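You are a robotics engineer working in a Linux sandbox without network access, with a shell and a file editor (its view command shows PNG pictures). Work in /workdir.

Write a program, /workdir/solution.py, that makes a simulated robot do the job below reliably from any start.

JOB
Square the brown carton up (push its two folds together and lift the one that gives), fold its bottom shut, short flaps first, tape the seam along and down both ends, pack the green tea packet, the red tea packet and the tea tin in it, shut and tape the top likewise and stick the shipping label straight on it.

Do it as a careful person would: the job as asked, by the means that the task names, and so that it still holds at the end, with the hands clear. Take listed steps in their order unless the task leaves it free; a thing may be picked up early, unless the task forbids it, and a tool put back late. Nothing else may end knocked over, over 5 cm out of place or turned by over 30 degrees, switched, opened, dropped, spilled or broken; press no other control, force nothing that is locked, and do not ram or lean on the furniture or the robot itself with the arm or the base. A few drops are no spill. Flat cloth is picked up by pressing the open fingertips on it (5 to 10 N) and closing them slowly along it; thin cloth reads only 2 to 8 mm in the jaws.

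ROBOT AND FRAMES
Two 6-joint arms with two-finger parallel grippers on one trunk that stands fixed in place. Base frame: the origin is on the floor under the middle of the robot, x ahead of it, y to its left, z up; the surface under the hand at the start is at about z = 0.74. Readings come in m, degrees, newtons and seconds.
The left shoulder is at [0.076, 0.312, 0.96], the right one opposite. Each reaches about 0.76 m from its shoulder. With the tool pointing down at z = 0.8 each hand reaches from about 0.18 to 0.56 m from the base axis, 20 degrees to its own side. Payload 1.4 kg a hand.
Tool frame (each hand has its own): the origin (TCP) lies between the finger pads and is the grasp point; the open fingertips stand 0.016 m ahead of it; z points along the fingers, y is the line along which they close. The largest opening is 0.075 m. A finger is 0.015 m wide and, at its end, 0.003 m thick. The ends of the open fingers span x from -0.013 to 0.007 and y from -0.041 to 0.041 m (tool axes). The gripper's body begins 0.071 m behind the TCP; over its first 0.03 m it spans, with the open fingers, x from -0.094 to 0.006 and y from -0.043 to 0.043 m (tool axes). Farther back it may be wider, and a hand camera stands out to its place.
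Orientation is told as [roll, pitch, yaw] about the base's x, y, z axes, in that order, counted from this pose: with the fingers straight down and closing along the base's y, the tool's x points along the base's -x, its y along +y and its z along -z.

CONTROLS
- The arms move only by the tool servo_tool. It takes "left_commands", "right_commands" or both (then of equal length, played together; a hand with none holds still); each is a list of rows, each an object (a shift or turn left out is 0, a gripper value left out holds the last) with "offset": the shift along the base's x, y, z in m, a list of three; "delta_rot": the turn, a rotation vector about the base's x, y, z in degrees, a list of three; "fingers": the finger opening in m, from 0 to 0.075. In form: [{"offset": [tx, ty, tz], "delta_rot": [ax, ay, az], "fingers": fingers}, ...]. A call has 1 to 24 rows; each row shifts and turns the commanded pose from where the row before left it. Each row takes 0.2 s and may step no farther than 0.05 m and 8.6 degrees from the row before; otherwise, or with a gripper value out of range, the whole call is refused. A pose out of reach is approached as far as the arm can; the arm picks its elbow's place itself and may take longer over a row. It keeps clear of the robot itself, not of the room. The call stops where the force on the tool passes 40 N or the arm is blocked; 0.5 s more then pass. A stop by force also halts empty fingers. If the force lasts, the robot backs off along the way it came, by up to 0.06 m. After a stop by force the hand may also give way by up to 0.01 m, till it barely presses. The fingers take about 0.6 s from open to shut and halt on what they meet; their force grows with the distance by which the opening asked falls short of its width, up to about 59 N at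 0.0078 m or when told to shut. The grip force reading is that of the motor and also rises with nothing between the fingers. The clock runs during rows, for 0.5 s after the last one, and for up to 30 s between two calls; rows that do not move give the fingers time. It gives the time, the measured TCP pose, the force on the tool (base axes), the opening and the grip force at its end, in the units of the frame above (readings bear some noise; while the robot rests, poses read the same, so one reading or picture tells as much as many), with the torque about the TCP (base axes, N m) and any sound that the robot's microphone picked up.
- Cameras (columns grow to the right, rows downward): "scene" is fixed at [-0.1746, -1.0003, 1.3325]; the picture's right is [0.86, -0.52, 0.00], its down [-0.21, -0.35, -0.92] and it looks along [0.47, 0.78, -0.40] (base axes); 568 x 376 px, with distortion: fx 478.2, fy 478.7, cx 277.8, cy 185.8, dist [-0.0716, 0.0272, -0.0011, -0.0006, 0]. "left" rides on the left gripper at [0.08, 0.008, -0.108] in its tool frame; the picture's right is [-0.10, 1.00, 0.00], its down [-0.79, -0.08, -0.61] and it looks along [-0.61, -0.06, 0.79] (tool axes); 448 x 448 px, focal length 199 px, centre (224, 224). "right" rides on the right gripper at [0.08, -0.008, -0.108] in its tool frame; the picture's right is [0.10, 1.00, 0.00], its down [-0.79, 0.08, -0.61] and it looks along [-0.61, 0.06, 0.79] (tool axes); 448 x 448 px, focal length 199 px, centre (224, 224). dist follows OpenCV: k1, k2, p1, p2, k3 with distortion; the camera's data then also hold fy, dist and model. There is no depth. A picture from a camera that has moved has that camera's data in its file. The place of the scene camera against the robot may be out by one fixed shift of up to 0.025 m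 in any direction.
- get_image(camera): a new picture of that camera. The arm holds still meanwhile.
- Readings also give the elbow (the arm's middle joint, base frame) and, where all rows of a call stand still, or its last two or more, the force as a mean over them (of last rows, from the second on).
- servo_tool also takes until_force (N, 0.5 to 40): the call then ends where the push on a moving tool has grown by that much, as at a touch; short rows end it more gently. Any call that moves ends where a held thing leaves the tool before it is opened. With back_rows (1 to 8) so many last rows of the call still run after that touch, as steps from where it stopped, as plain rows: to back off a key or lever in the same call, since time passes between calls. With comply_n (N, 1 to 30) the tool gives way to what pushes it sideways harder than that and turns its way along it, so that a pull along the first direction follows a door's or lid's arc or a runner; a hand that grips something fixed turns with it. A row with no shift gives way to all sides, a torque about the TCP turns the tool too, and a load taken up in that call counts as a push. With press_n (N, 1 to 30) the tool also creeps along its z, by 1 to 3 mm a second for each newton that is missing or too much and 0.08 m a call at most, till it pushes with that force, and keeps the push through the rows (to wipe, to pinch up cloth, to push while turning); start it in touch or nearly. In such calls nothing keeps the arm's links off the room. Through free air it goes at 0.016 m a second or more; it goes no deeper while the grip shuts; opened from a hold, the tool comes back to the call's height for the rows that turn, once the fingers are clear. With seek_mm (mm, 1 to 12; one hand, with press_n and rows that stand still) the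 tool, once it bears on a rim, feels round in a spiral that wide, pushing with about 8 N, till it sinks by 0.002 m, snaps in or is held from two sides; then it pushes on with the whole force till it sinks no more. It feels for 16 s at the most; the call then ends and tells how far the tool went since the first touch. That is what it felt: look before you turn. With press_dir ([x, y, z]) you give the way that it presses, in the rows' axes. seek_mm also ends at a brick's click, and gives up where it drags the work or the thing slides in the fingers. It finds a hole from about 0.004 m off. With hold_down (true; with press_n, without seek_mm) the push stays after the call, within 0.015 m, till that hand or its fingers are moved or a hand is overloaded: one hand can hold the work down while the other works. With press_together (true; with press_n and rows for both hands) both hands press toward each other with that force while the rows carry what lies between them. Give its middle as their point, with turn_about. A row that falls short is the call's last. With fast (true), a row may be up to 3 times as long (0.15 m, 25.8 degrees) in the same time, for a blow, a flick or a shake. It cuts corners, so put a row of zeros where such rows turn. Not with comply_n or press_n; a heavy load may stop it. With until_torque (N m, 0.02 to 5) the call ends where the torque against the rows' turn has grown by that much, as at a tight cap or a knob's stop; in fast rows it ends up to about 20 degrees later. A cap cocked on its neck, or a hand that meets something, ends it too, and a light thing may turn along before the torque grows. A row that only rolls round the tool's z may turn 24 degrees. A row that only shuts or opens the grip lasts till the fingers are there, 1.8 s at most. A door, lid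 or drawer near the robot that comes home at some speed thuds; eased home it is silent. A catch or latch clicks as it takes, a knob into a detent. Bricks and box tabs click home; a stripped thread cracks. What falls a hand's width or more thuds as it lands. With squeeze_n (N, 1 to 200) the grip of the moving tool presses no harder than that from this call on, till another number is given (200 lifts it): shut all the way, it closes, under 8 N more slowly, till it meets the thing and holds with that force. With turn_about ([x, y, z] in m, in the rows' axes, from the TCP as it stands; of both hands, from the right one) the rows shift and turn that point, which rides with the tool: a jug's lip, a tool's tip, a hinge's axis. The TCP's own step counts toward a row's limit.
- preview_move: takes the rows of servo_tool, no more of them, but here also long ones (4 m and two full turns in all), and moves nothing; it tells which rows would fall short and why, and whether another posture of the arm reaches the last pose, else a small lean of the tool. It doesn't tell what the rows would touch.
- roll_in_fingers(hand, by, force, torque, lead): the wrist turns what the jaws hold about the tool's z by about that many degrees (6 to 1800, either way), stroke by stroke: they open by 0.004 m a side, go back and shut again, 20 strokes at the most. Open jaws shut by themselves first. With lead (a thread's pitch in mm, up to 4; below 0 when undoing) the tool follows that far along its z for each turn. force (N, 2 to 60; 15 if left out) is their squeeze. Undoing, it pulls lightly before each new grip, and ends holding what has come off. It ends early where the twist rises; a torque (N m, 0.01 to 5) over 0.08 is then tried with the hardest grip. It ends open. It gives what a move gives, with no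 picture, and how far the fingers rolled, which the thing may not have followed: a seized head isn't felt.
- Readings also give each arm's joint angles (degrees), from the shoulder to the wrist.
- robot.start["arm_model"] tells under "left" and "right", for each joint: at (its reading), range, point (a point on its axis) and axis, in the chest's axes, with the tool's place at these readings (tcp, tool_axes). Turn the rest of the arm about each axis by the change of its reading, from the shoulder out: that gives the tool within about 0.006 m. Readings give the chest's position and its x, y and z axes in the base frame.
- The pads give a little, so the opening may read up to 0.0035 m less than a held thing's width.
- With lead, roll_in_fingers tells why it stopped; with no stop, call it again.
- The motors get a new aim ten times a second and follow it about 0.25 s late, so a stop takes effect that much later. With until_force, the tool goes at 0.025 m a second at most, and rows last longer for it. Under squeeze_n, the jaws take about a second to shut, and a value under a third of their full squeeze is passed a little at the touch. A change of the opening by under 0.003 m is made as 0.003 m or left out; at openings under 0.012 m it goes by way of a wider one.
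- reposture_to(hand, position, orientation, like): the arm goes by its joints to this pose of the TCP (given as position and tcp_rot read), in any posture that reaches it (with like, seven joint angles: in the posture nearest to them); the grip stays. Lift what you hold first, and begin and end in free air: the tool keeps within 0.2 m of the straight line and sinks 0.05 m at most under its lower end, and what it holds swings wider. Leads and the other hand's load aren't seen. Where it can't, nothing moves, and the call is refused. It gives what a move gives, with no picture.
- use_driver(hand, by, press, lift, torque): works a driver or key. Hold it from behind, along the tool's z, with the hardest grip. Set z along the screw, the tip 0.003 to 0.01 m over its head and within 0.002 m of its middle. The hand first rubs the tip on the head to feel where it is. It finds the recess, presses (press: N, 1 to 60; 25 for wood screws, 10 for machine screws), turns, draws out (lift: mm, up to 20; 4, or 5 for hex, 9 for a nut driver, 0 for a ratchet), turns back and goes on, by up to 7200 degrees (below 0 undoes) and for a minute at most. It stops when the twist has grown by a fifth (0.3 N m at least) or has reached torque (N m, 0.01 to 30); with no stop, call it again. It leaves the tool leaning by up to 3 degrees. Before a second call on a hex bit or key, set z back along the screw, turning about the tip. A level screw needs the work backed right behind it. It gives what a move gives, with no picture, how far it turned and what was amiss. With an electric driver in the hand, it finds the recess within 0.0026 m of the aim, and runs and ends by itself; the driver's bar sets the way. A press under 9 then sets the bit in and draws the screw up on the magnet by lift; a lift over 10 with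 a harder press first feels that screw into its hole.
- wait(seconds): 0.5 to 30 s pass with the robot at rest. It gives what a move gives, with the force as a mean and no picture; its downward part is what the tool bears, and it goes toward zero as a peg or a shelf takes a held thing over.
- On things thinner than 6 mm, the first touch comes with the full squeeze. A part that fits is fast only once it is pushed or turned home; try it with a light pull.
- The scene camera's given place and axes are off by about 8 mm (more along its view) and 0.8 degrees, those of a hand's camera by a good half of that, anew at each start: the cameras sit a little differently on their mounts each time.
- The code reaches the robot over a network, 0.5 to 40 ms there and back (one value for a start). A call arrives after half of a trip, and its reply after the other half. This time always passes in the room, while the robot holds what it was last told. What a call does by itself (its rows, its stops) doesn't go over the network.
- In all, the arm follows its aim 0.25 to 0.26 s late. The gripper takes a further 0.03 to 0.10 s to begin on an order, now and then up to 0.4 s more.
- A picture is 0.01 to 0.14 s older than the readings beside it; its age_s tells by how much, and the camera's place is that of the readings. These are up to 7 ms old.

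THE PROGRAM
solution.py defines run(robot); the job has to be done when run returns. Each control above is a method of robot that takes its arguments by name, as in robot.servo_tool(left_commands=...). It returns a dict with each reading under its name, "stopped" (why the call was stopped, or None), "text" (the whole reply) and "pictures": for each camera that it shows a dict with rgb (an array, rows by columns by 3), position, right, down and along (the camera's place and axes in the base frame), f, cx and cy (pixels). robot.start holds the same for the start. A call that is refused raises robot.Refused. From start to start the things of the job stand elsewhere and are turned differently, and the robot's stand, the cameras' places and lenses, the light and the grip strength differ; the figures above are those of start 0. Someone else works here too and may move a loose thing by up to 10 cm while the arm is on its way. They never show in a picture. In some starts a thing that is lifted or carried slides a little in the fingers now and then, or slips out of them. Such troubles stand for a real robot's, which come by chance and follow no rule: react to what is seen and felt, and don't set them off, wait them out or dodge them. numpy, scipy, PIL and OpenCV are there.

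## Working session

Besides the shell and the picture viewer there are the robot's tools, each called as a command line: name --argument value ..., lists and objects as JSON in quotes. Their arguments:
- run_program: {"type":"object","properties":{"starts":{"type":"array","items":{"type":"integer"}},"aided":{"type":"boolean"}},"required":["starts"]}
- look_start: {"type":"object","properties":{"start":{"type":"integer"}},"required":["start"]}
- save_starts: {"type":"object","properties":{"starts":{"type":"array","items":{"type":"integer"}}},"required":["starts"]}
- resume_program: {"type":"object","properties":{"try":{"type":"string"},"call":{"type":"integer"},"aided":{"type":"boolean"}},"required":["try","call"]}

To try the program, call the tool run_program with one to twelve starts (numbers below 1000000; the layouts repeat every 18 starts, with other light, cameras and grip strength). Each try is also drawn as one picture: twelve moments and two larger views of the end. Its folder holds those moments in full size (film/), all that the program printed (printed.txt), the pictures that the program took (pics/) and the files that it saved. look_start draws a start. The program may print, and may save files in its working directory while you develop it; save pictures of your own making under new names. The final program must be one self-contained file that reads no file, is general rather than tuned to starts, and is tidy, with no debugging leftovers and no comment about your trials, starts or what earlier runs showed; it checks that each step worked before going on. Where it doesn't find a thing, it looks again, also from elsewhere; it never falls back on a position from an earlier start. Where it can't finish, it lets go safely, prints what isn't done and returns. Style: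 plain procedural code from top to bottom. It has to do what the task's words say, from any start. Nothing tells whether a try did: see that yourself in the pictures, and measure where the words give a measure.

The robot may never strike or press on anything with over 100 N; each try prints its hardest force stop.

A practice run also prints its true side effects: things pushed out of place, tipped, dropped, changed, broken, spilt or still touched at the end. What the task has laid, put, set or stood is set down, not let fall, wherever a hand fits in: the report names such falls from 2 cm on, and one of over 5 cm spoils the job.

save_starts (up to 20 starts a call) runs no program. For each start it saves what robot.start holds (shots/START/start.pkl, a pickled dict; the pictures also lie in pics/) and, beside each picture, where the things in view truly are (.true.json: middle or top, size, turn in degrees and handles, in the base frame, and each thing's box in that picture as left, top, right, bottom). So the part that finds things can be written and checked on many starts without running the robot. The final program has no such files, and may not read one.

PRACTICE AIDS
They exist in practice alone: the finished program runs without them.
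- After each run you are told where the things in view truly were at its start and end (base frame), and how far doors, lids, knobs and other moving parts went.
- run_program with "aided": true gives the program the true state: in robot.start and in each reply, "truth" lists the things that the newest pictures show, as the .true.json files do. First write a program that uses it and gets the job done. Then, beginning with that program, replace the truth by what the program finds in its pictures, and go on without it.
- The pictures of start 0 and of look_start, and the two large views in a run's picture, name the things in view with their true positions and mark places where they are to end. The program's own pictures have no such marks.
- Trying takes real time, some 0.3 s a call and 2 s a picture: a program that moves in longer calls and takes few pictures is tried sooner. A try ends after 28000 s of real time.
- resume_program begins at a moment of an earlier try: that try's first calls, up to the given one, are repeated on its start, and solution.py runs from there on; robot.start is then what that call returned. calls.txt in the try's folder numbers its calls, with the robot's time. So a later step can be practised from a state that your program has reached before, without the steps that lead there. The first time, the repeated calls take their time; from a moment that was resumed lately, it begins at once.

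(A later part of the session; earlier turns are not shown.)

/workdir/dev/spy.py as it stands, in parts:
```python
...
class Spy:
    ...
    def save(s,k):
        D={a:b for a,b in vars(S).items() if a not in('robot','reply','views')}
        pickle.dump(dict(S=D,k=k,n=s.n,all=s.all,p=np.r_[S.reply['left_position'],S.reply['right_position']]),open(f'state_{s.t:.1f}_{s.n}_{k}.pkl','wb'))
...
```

```bash
cd /workdir; python - <<'E'
from PIL import Image
S=[162,163,164,165,168,173,174,176,177,179]
for g,(a,b) in enumerate([(0,4),(4,7),(7,10)]):
    ims=[Image.open(f'runs/086_start{s}/film.png').convert('RGB') for s in S[a:b]]
    W=ims[0].width
    out=Image.new('RGB',(W,400*len(ims)))
    for i,im in enumerate(ims): out.paste(im.crop((0,im.height-400,W,im.height)),(0,400*i))
    out.save(f'/tmp/end{g}.png')
E
ls runs/086_start171/pics | grep png | sort -n | tail -48 | tr '\n' ' '; tail -130 runs/086_start171/calls.txt | awk '{printf "%s:%d:%s ",$1,$2,substr($4,1,3)}'
```

```text
841_right.png 843_scene.png 844_left.png 848_scene.png 849_left.png 850_right.png 864_scene.png 865_left.png 866_right.png 918_scene.png 919_right.png 931_scene.png 932_left.png 933_right.png 935_scene.png 936_left.png 937_right.png 940_scene.png 941_left.png 942_right.png 945_scene.png 946_left.png 947_right.png 960_scene.png 961_left.png 962_right.png 994_scene.png 995_right.png 998_right.png 1001_left.png 1004_left.png 1006_scene.png 1007_left.png 1008_right.png 1011_right.png 1014_left.png 1016_scene.png 1017_left.png 1018_right.png 1021_left.png 1023_scene.png 1024_left.png 1025_right.png 1029_scene.png 1030_left.png 1031_right.png 1034_left.png 1037_right.png 879:1315:ser 880:1316:ser 881:1317:ser 882:1323:ser 883:1328:ser 884:1334:ser 885:1335:ser 886:1336:wai 887:1336:get 888:1336:get 889:1338:ser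 890:1339:ser 891:1340:ser 892:1340:ser 893:1341:ser 894:1342:ser 895:1344:ser 896:1345:ser 897:1348:ser 898:1352:ser 899:1353:wai 900:1353:get 901:1353:get 902:1353:get 903:1355:wai 904:1355:get 905:1355:get 906:1355:get 907:1362:ser 908:1363:wai 909:1363:get 910:1363:get 911:1363:get 912:1366:ser 913:1367:wai 914:1367:get 915:1367:get 916:1367:get 917:1369:ser 918:1370:ser 919:1371:ser 920:1372:ser 921:1373:ser 922:1374:ser 923:1380:ser 924:1382:ser 925:1387:ser 926:1388:ser 927:1390:ser 928:1391:wai 929:1391:get 930:1391:get 931:1391:get 932:1393:ser 933:1394:ser 934:1398:ser 935:1400:ser 936:1400:ser 937:1401:ser 938:1402:ser 939:1404:ser 940:1407:ser 941:1409:ser 942:1413:ser 943:1414:ser 944:1415:ser 945:1421:ser 946:1424:ser 947:1425:ser 948:1427:ser 949:1428:ser 950:1429:ser 951:1430:ser 952:1431:ser 953:1432:ser 954:1434:ser 955:1435:ser 956:1436:ser 957:1437:ser 958:1439:ser 959:1440:ser 960:1441:ser 961:1442:ser 962:1443:wai 963:1443:get 964:1444:get 965:1446:ser 966:1447:wai 967:1447:get 968:1452:ser 969:1453:wai 970:1453:get 971:1456:ser 972:1457:wai 973:1457:get 974:1458:wai 975:1458:get 976:1458:get 977:1458:get 978:1460:ser 979:1461:wai 980:1461:get 981:1462:ser 982:1463:wai 983:1463:get 984:1464:wai 985:1464:get 986:1464:get 987:1464:get 988:1466:ser 989:1467:wai 990:1467:get 991:1468:wai 992:1468:get 993:1468:get 994:1468:get 995:1475:ser 996:1477:ser 997:1478:wai 998:1478:get 999:1478:get 1000:1478:get 1001:1480:ser 1002:1481:wai 1003:1481:get 1004:1484:ser 1005:1485:wai 1006:1485:get 1007:1488:ser 1008:1493:ser 
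```

View /workdir/runs/086_start171/film.png

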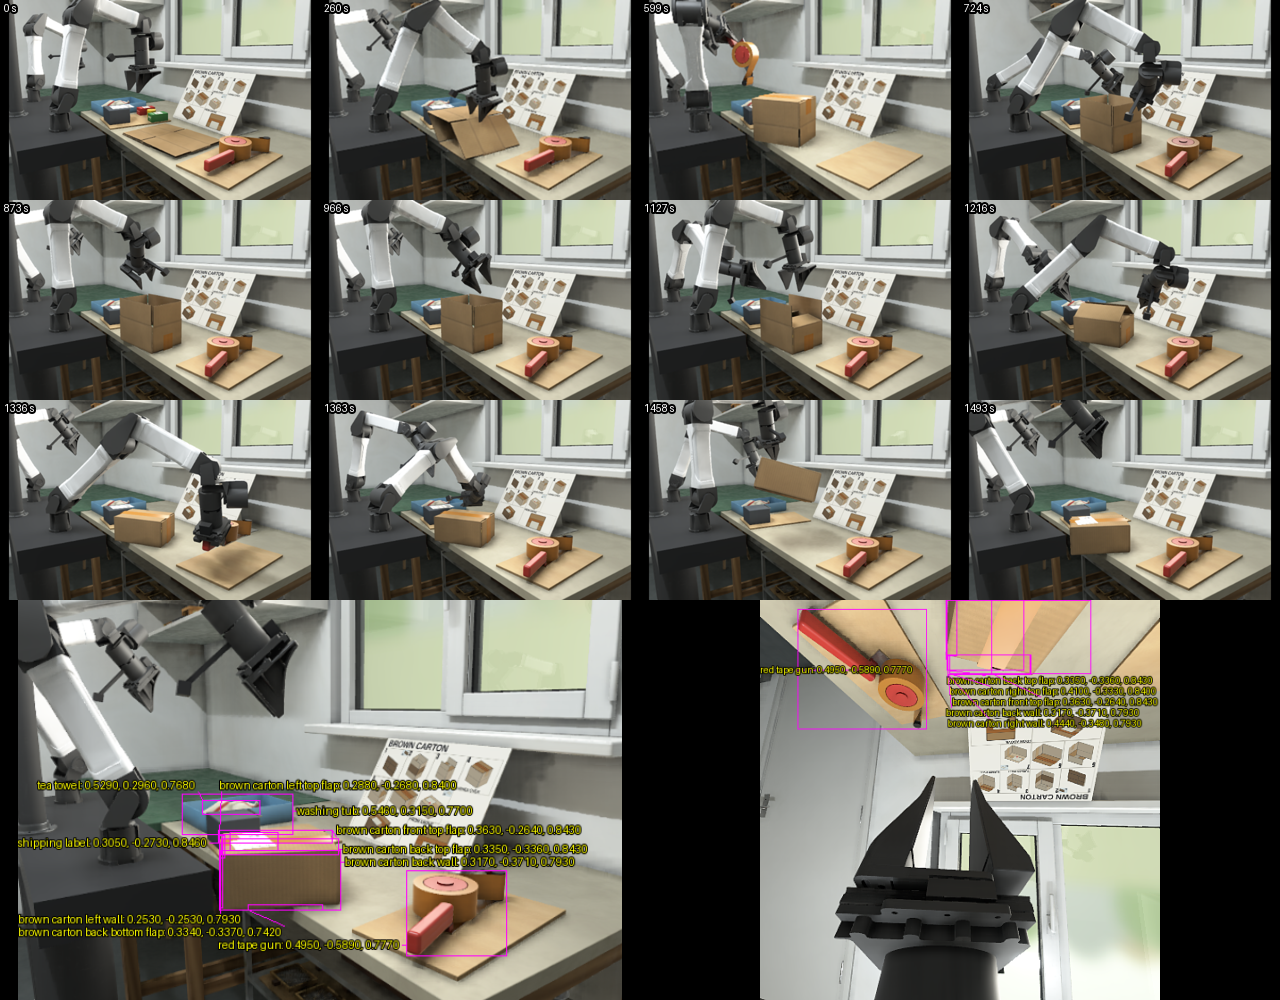

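View /workdir/runs/086_start166/film.png

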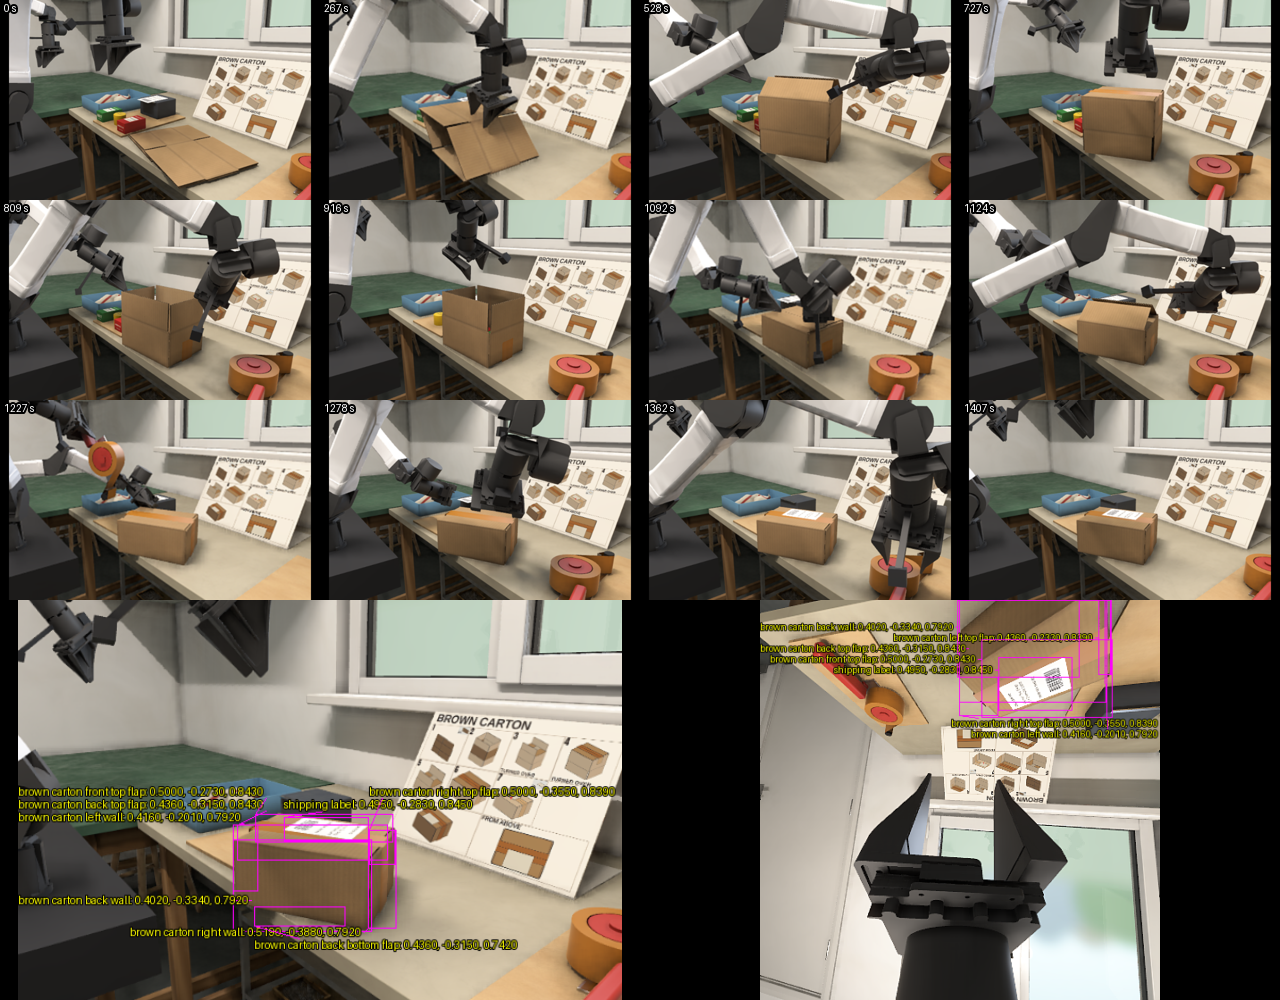

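```bash
cd /workdir; python - <<'E'
from PIL import Image
r='/workdir/runs/086_start171/pics/'
out=Image.new('RGB',(568*3,376+300))
for i,n in enumerate(['960_scene','994_scene','1006_scene']):
    out.paste(Image.open(r+n+'.png').convert('RGB'),(568*i,0))
for i,n in enumerate(['962_right','995_right','1007_left','1008_right']):
    out.paste(Image.open(r+n+'.png').convert('RGB').crop((10,0,436,300)),(426*i,376))
out.save('/tmp/a.png')
E
```

```text
(no output)
```

View /tmp/a.png

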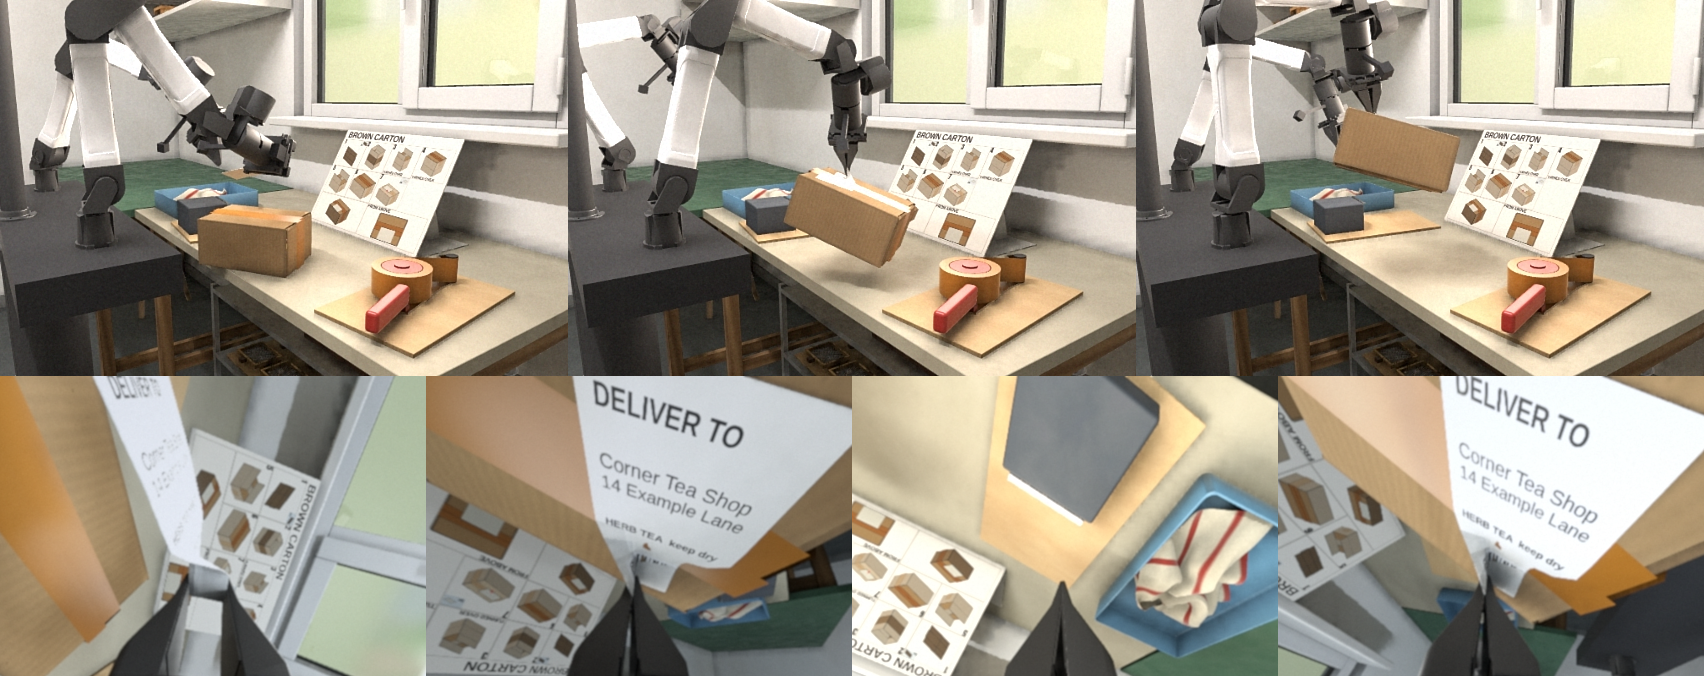

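View /tmp/end0.png

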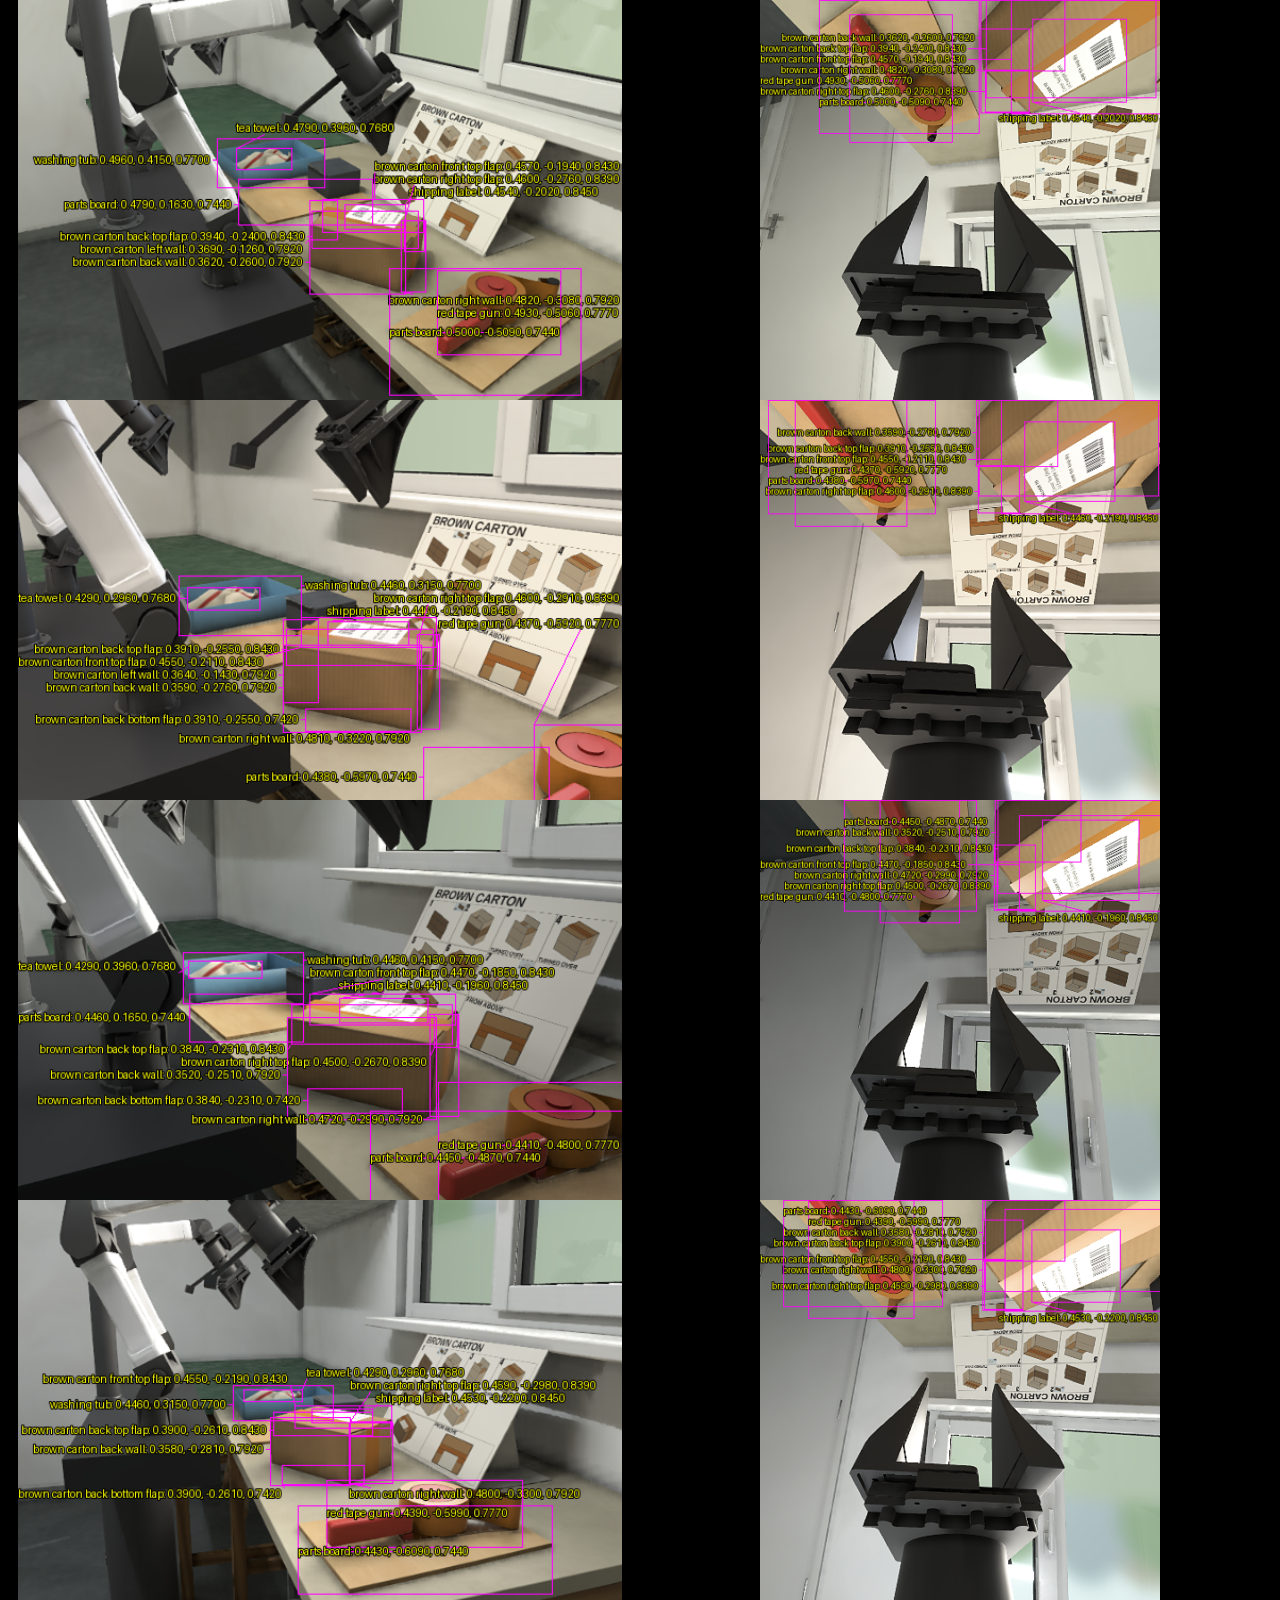

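View /tmp/end1.png

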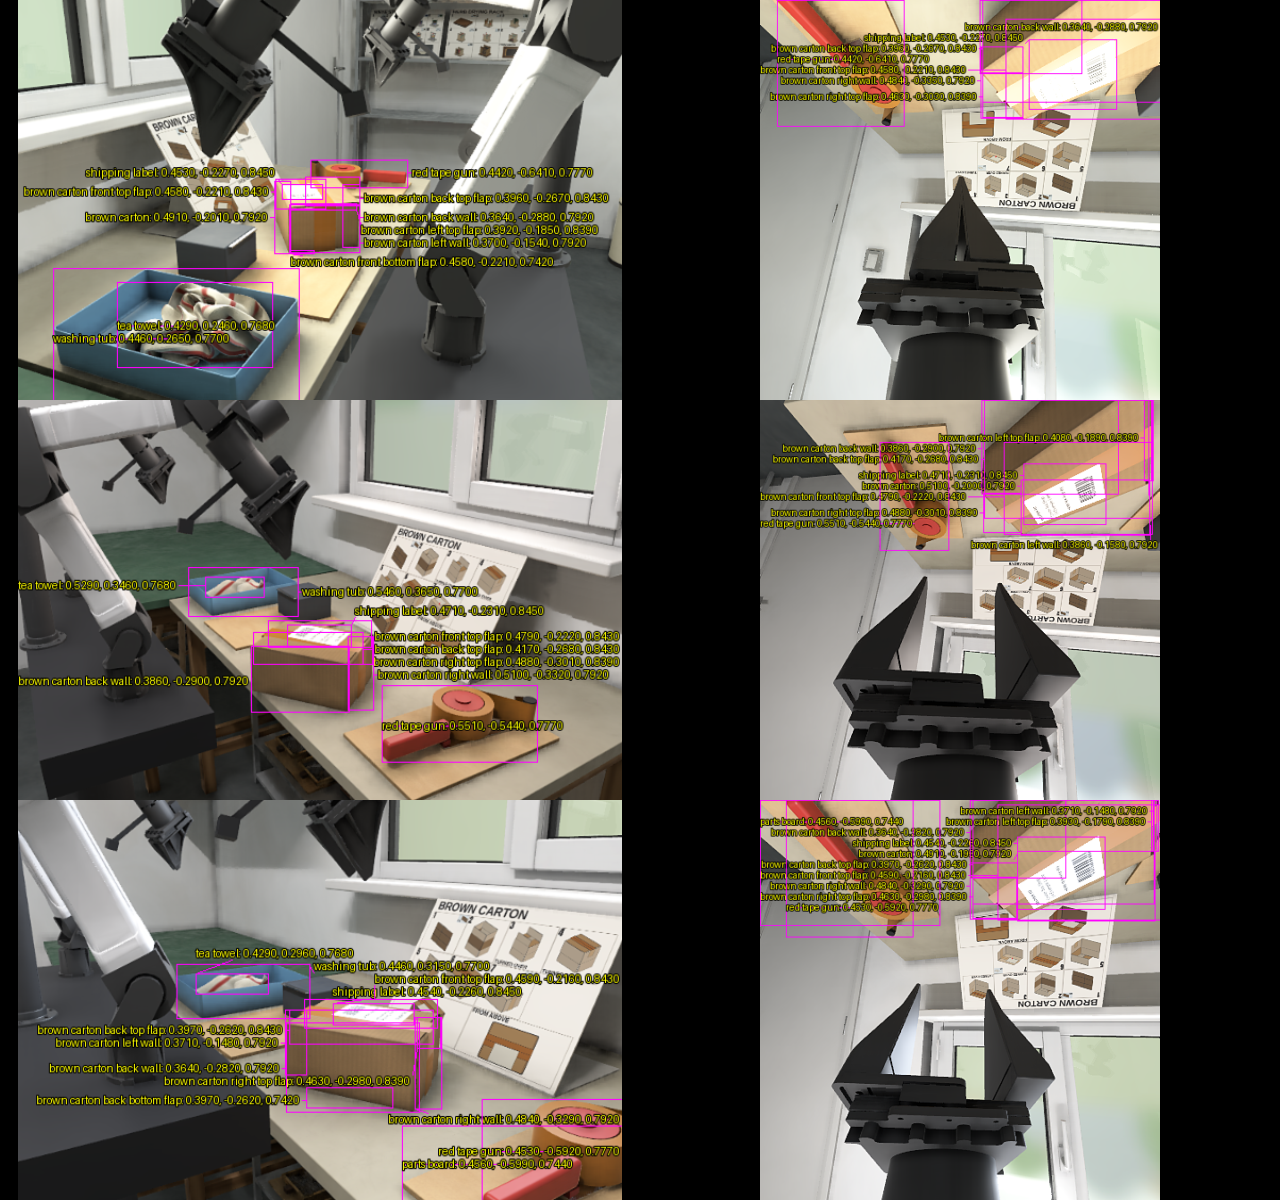

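View /tmp/end2.png

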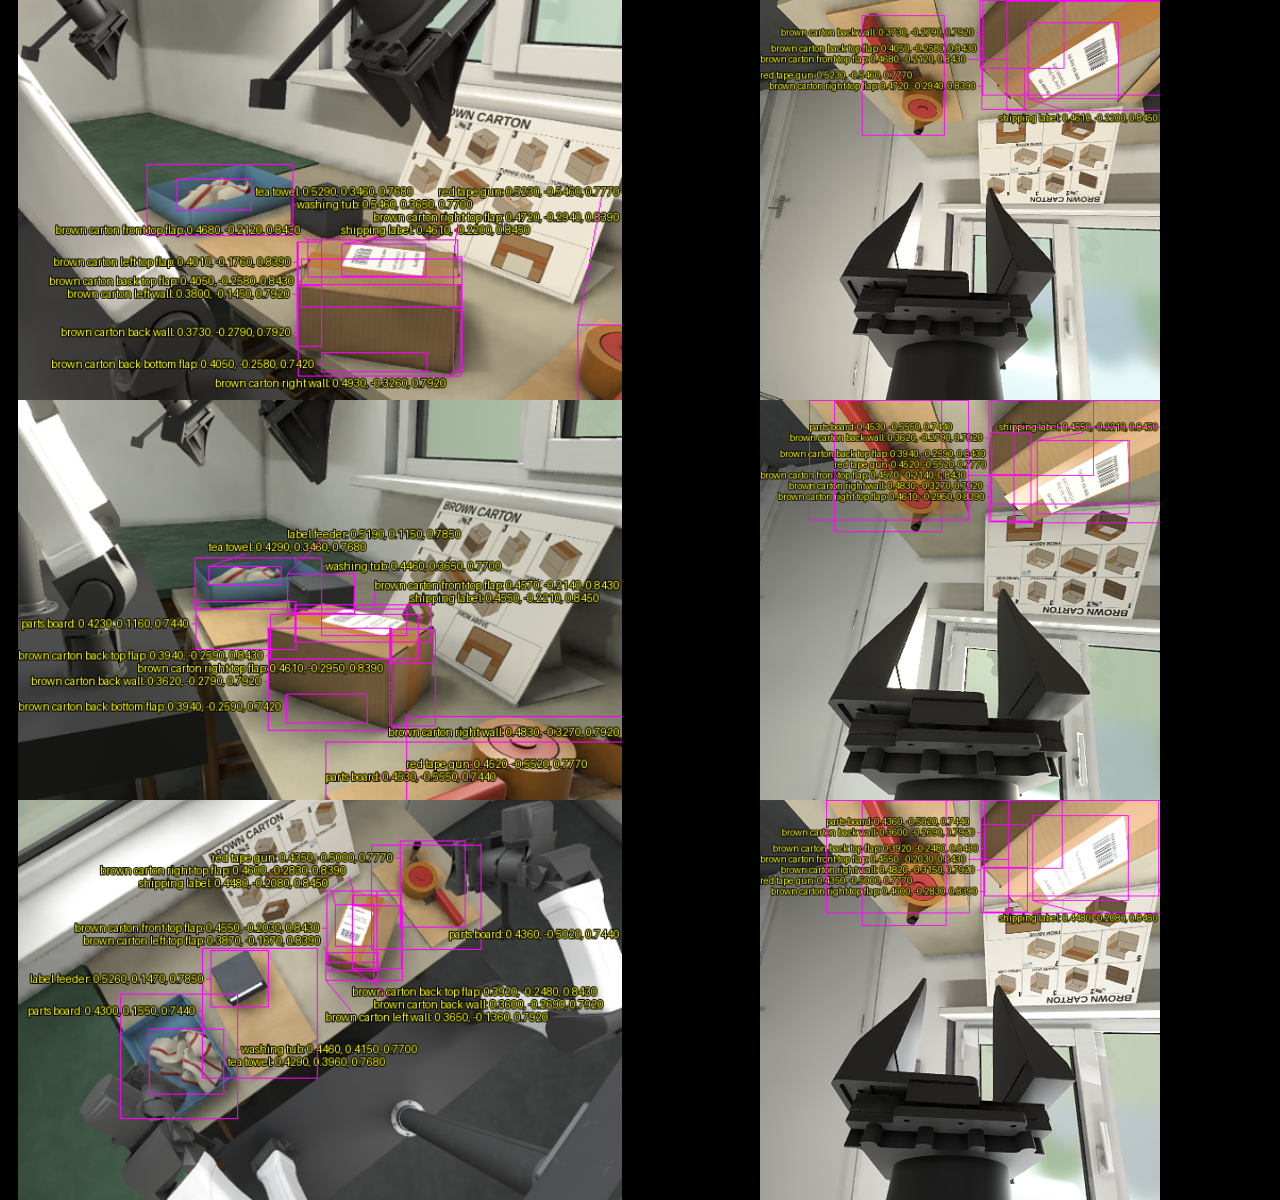

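```bash
cd /workdir; cmp solution.py dev/main_086.py && cmp solution.py runs/086_start179/solution.py && echo "identical to the tested file"; grep -nE "^\s*(import|from) " solution.py; grep -nE "open\(|pickle|truth|\.json|imwrite|np\.(load|save)|TODO|debug" solution.py; grep -n "print(" solution.py; grep -niE "#.*(start [0-9]|trial|earlier run|layout [0-9])" solution.py
```

```text
identical to the tested file
8:import re
9:from collections import namedtuple
10:from functools import lru_cache
11:from types import SimpleNamespace
13:import cv2
14:import numpy as np
15:from scipy.ndimage import binary_fill_holes
16:from scipy.spatial.transform import Rotation
1357:def break_open():
1435:        break_open()
2234:            print(f"Could not {name}: {trouble}.")
2246:            print("Not done:", "; ".join(name for name, _ in STEPS[k:]))
```

```bash
cd /workdir && cmp solution.py dev/main_086.py && echo identical && python3 -c "import ast;ast.parse(open('solution.py').read());print('parses')" && ls -l --time-style=full-iso solution.py
```

```text
identical
parses
-rw-r--r-- 1 agent agent 110147 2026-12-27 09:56:52.598188918 +0000 solution.py
```

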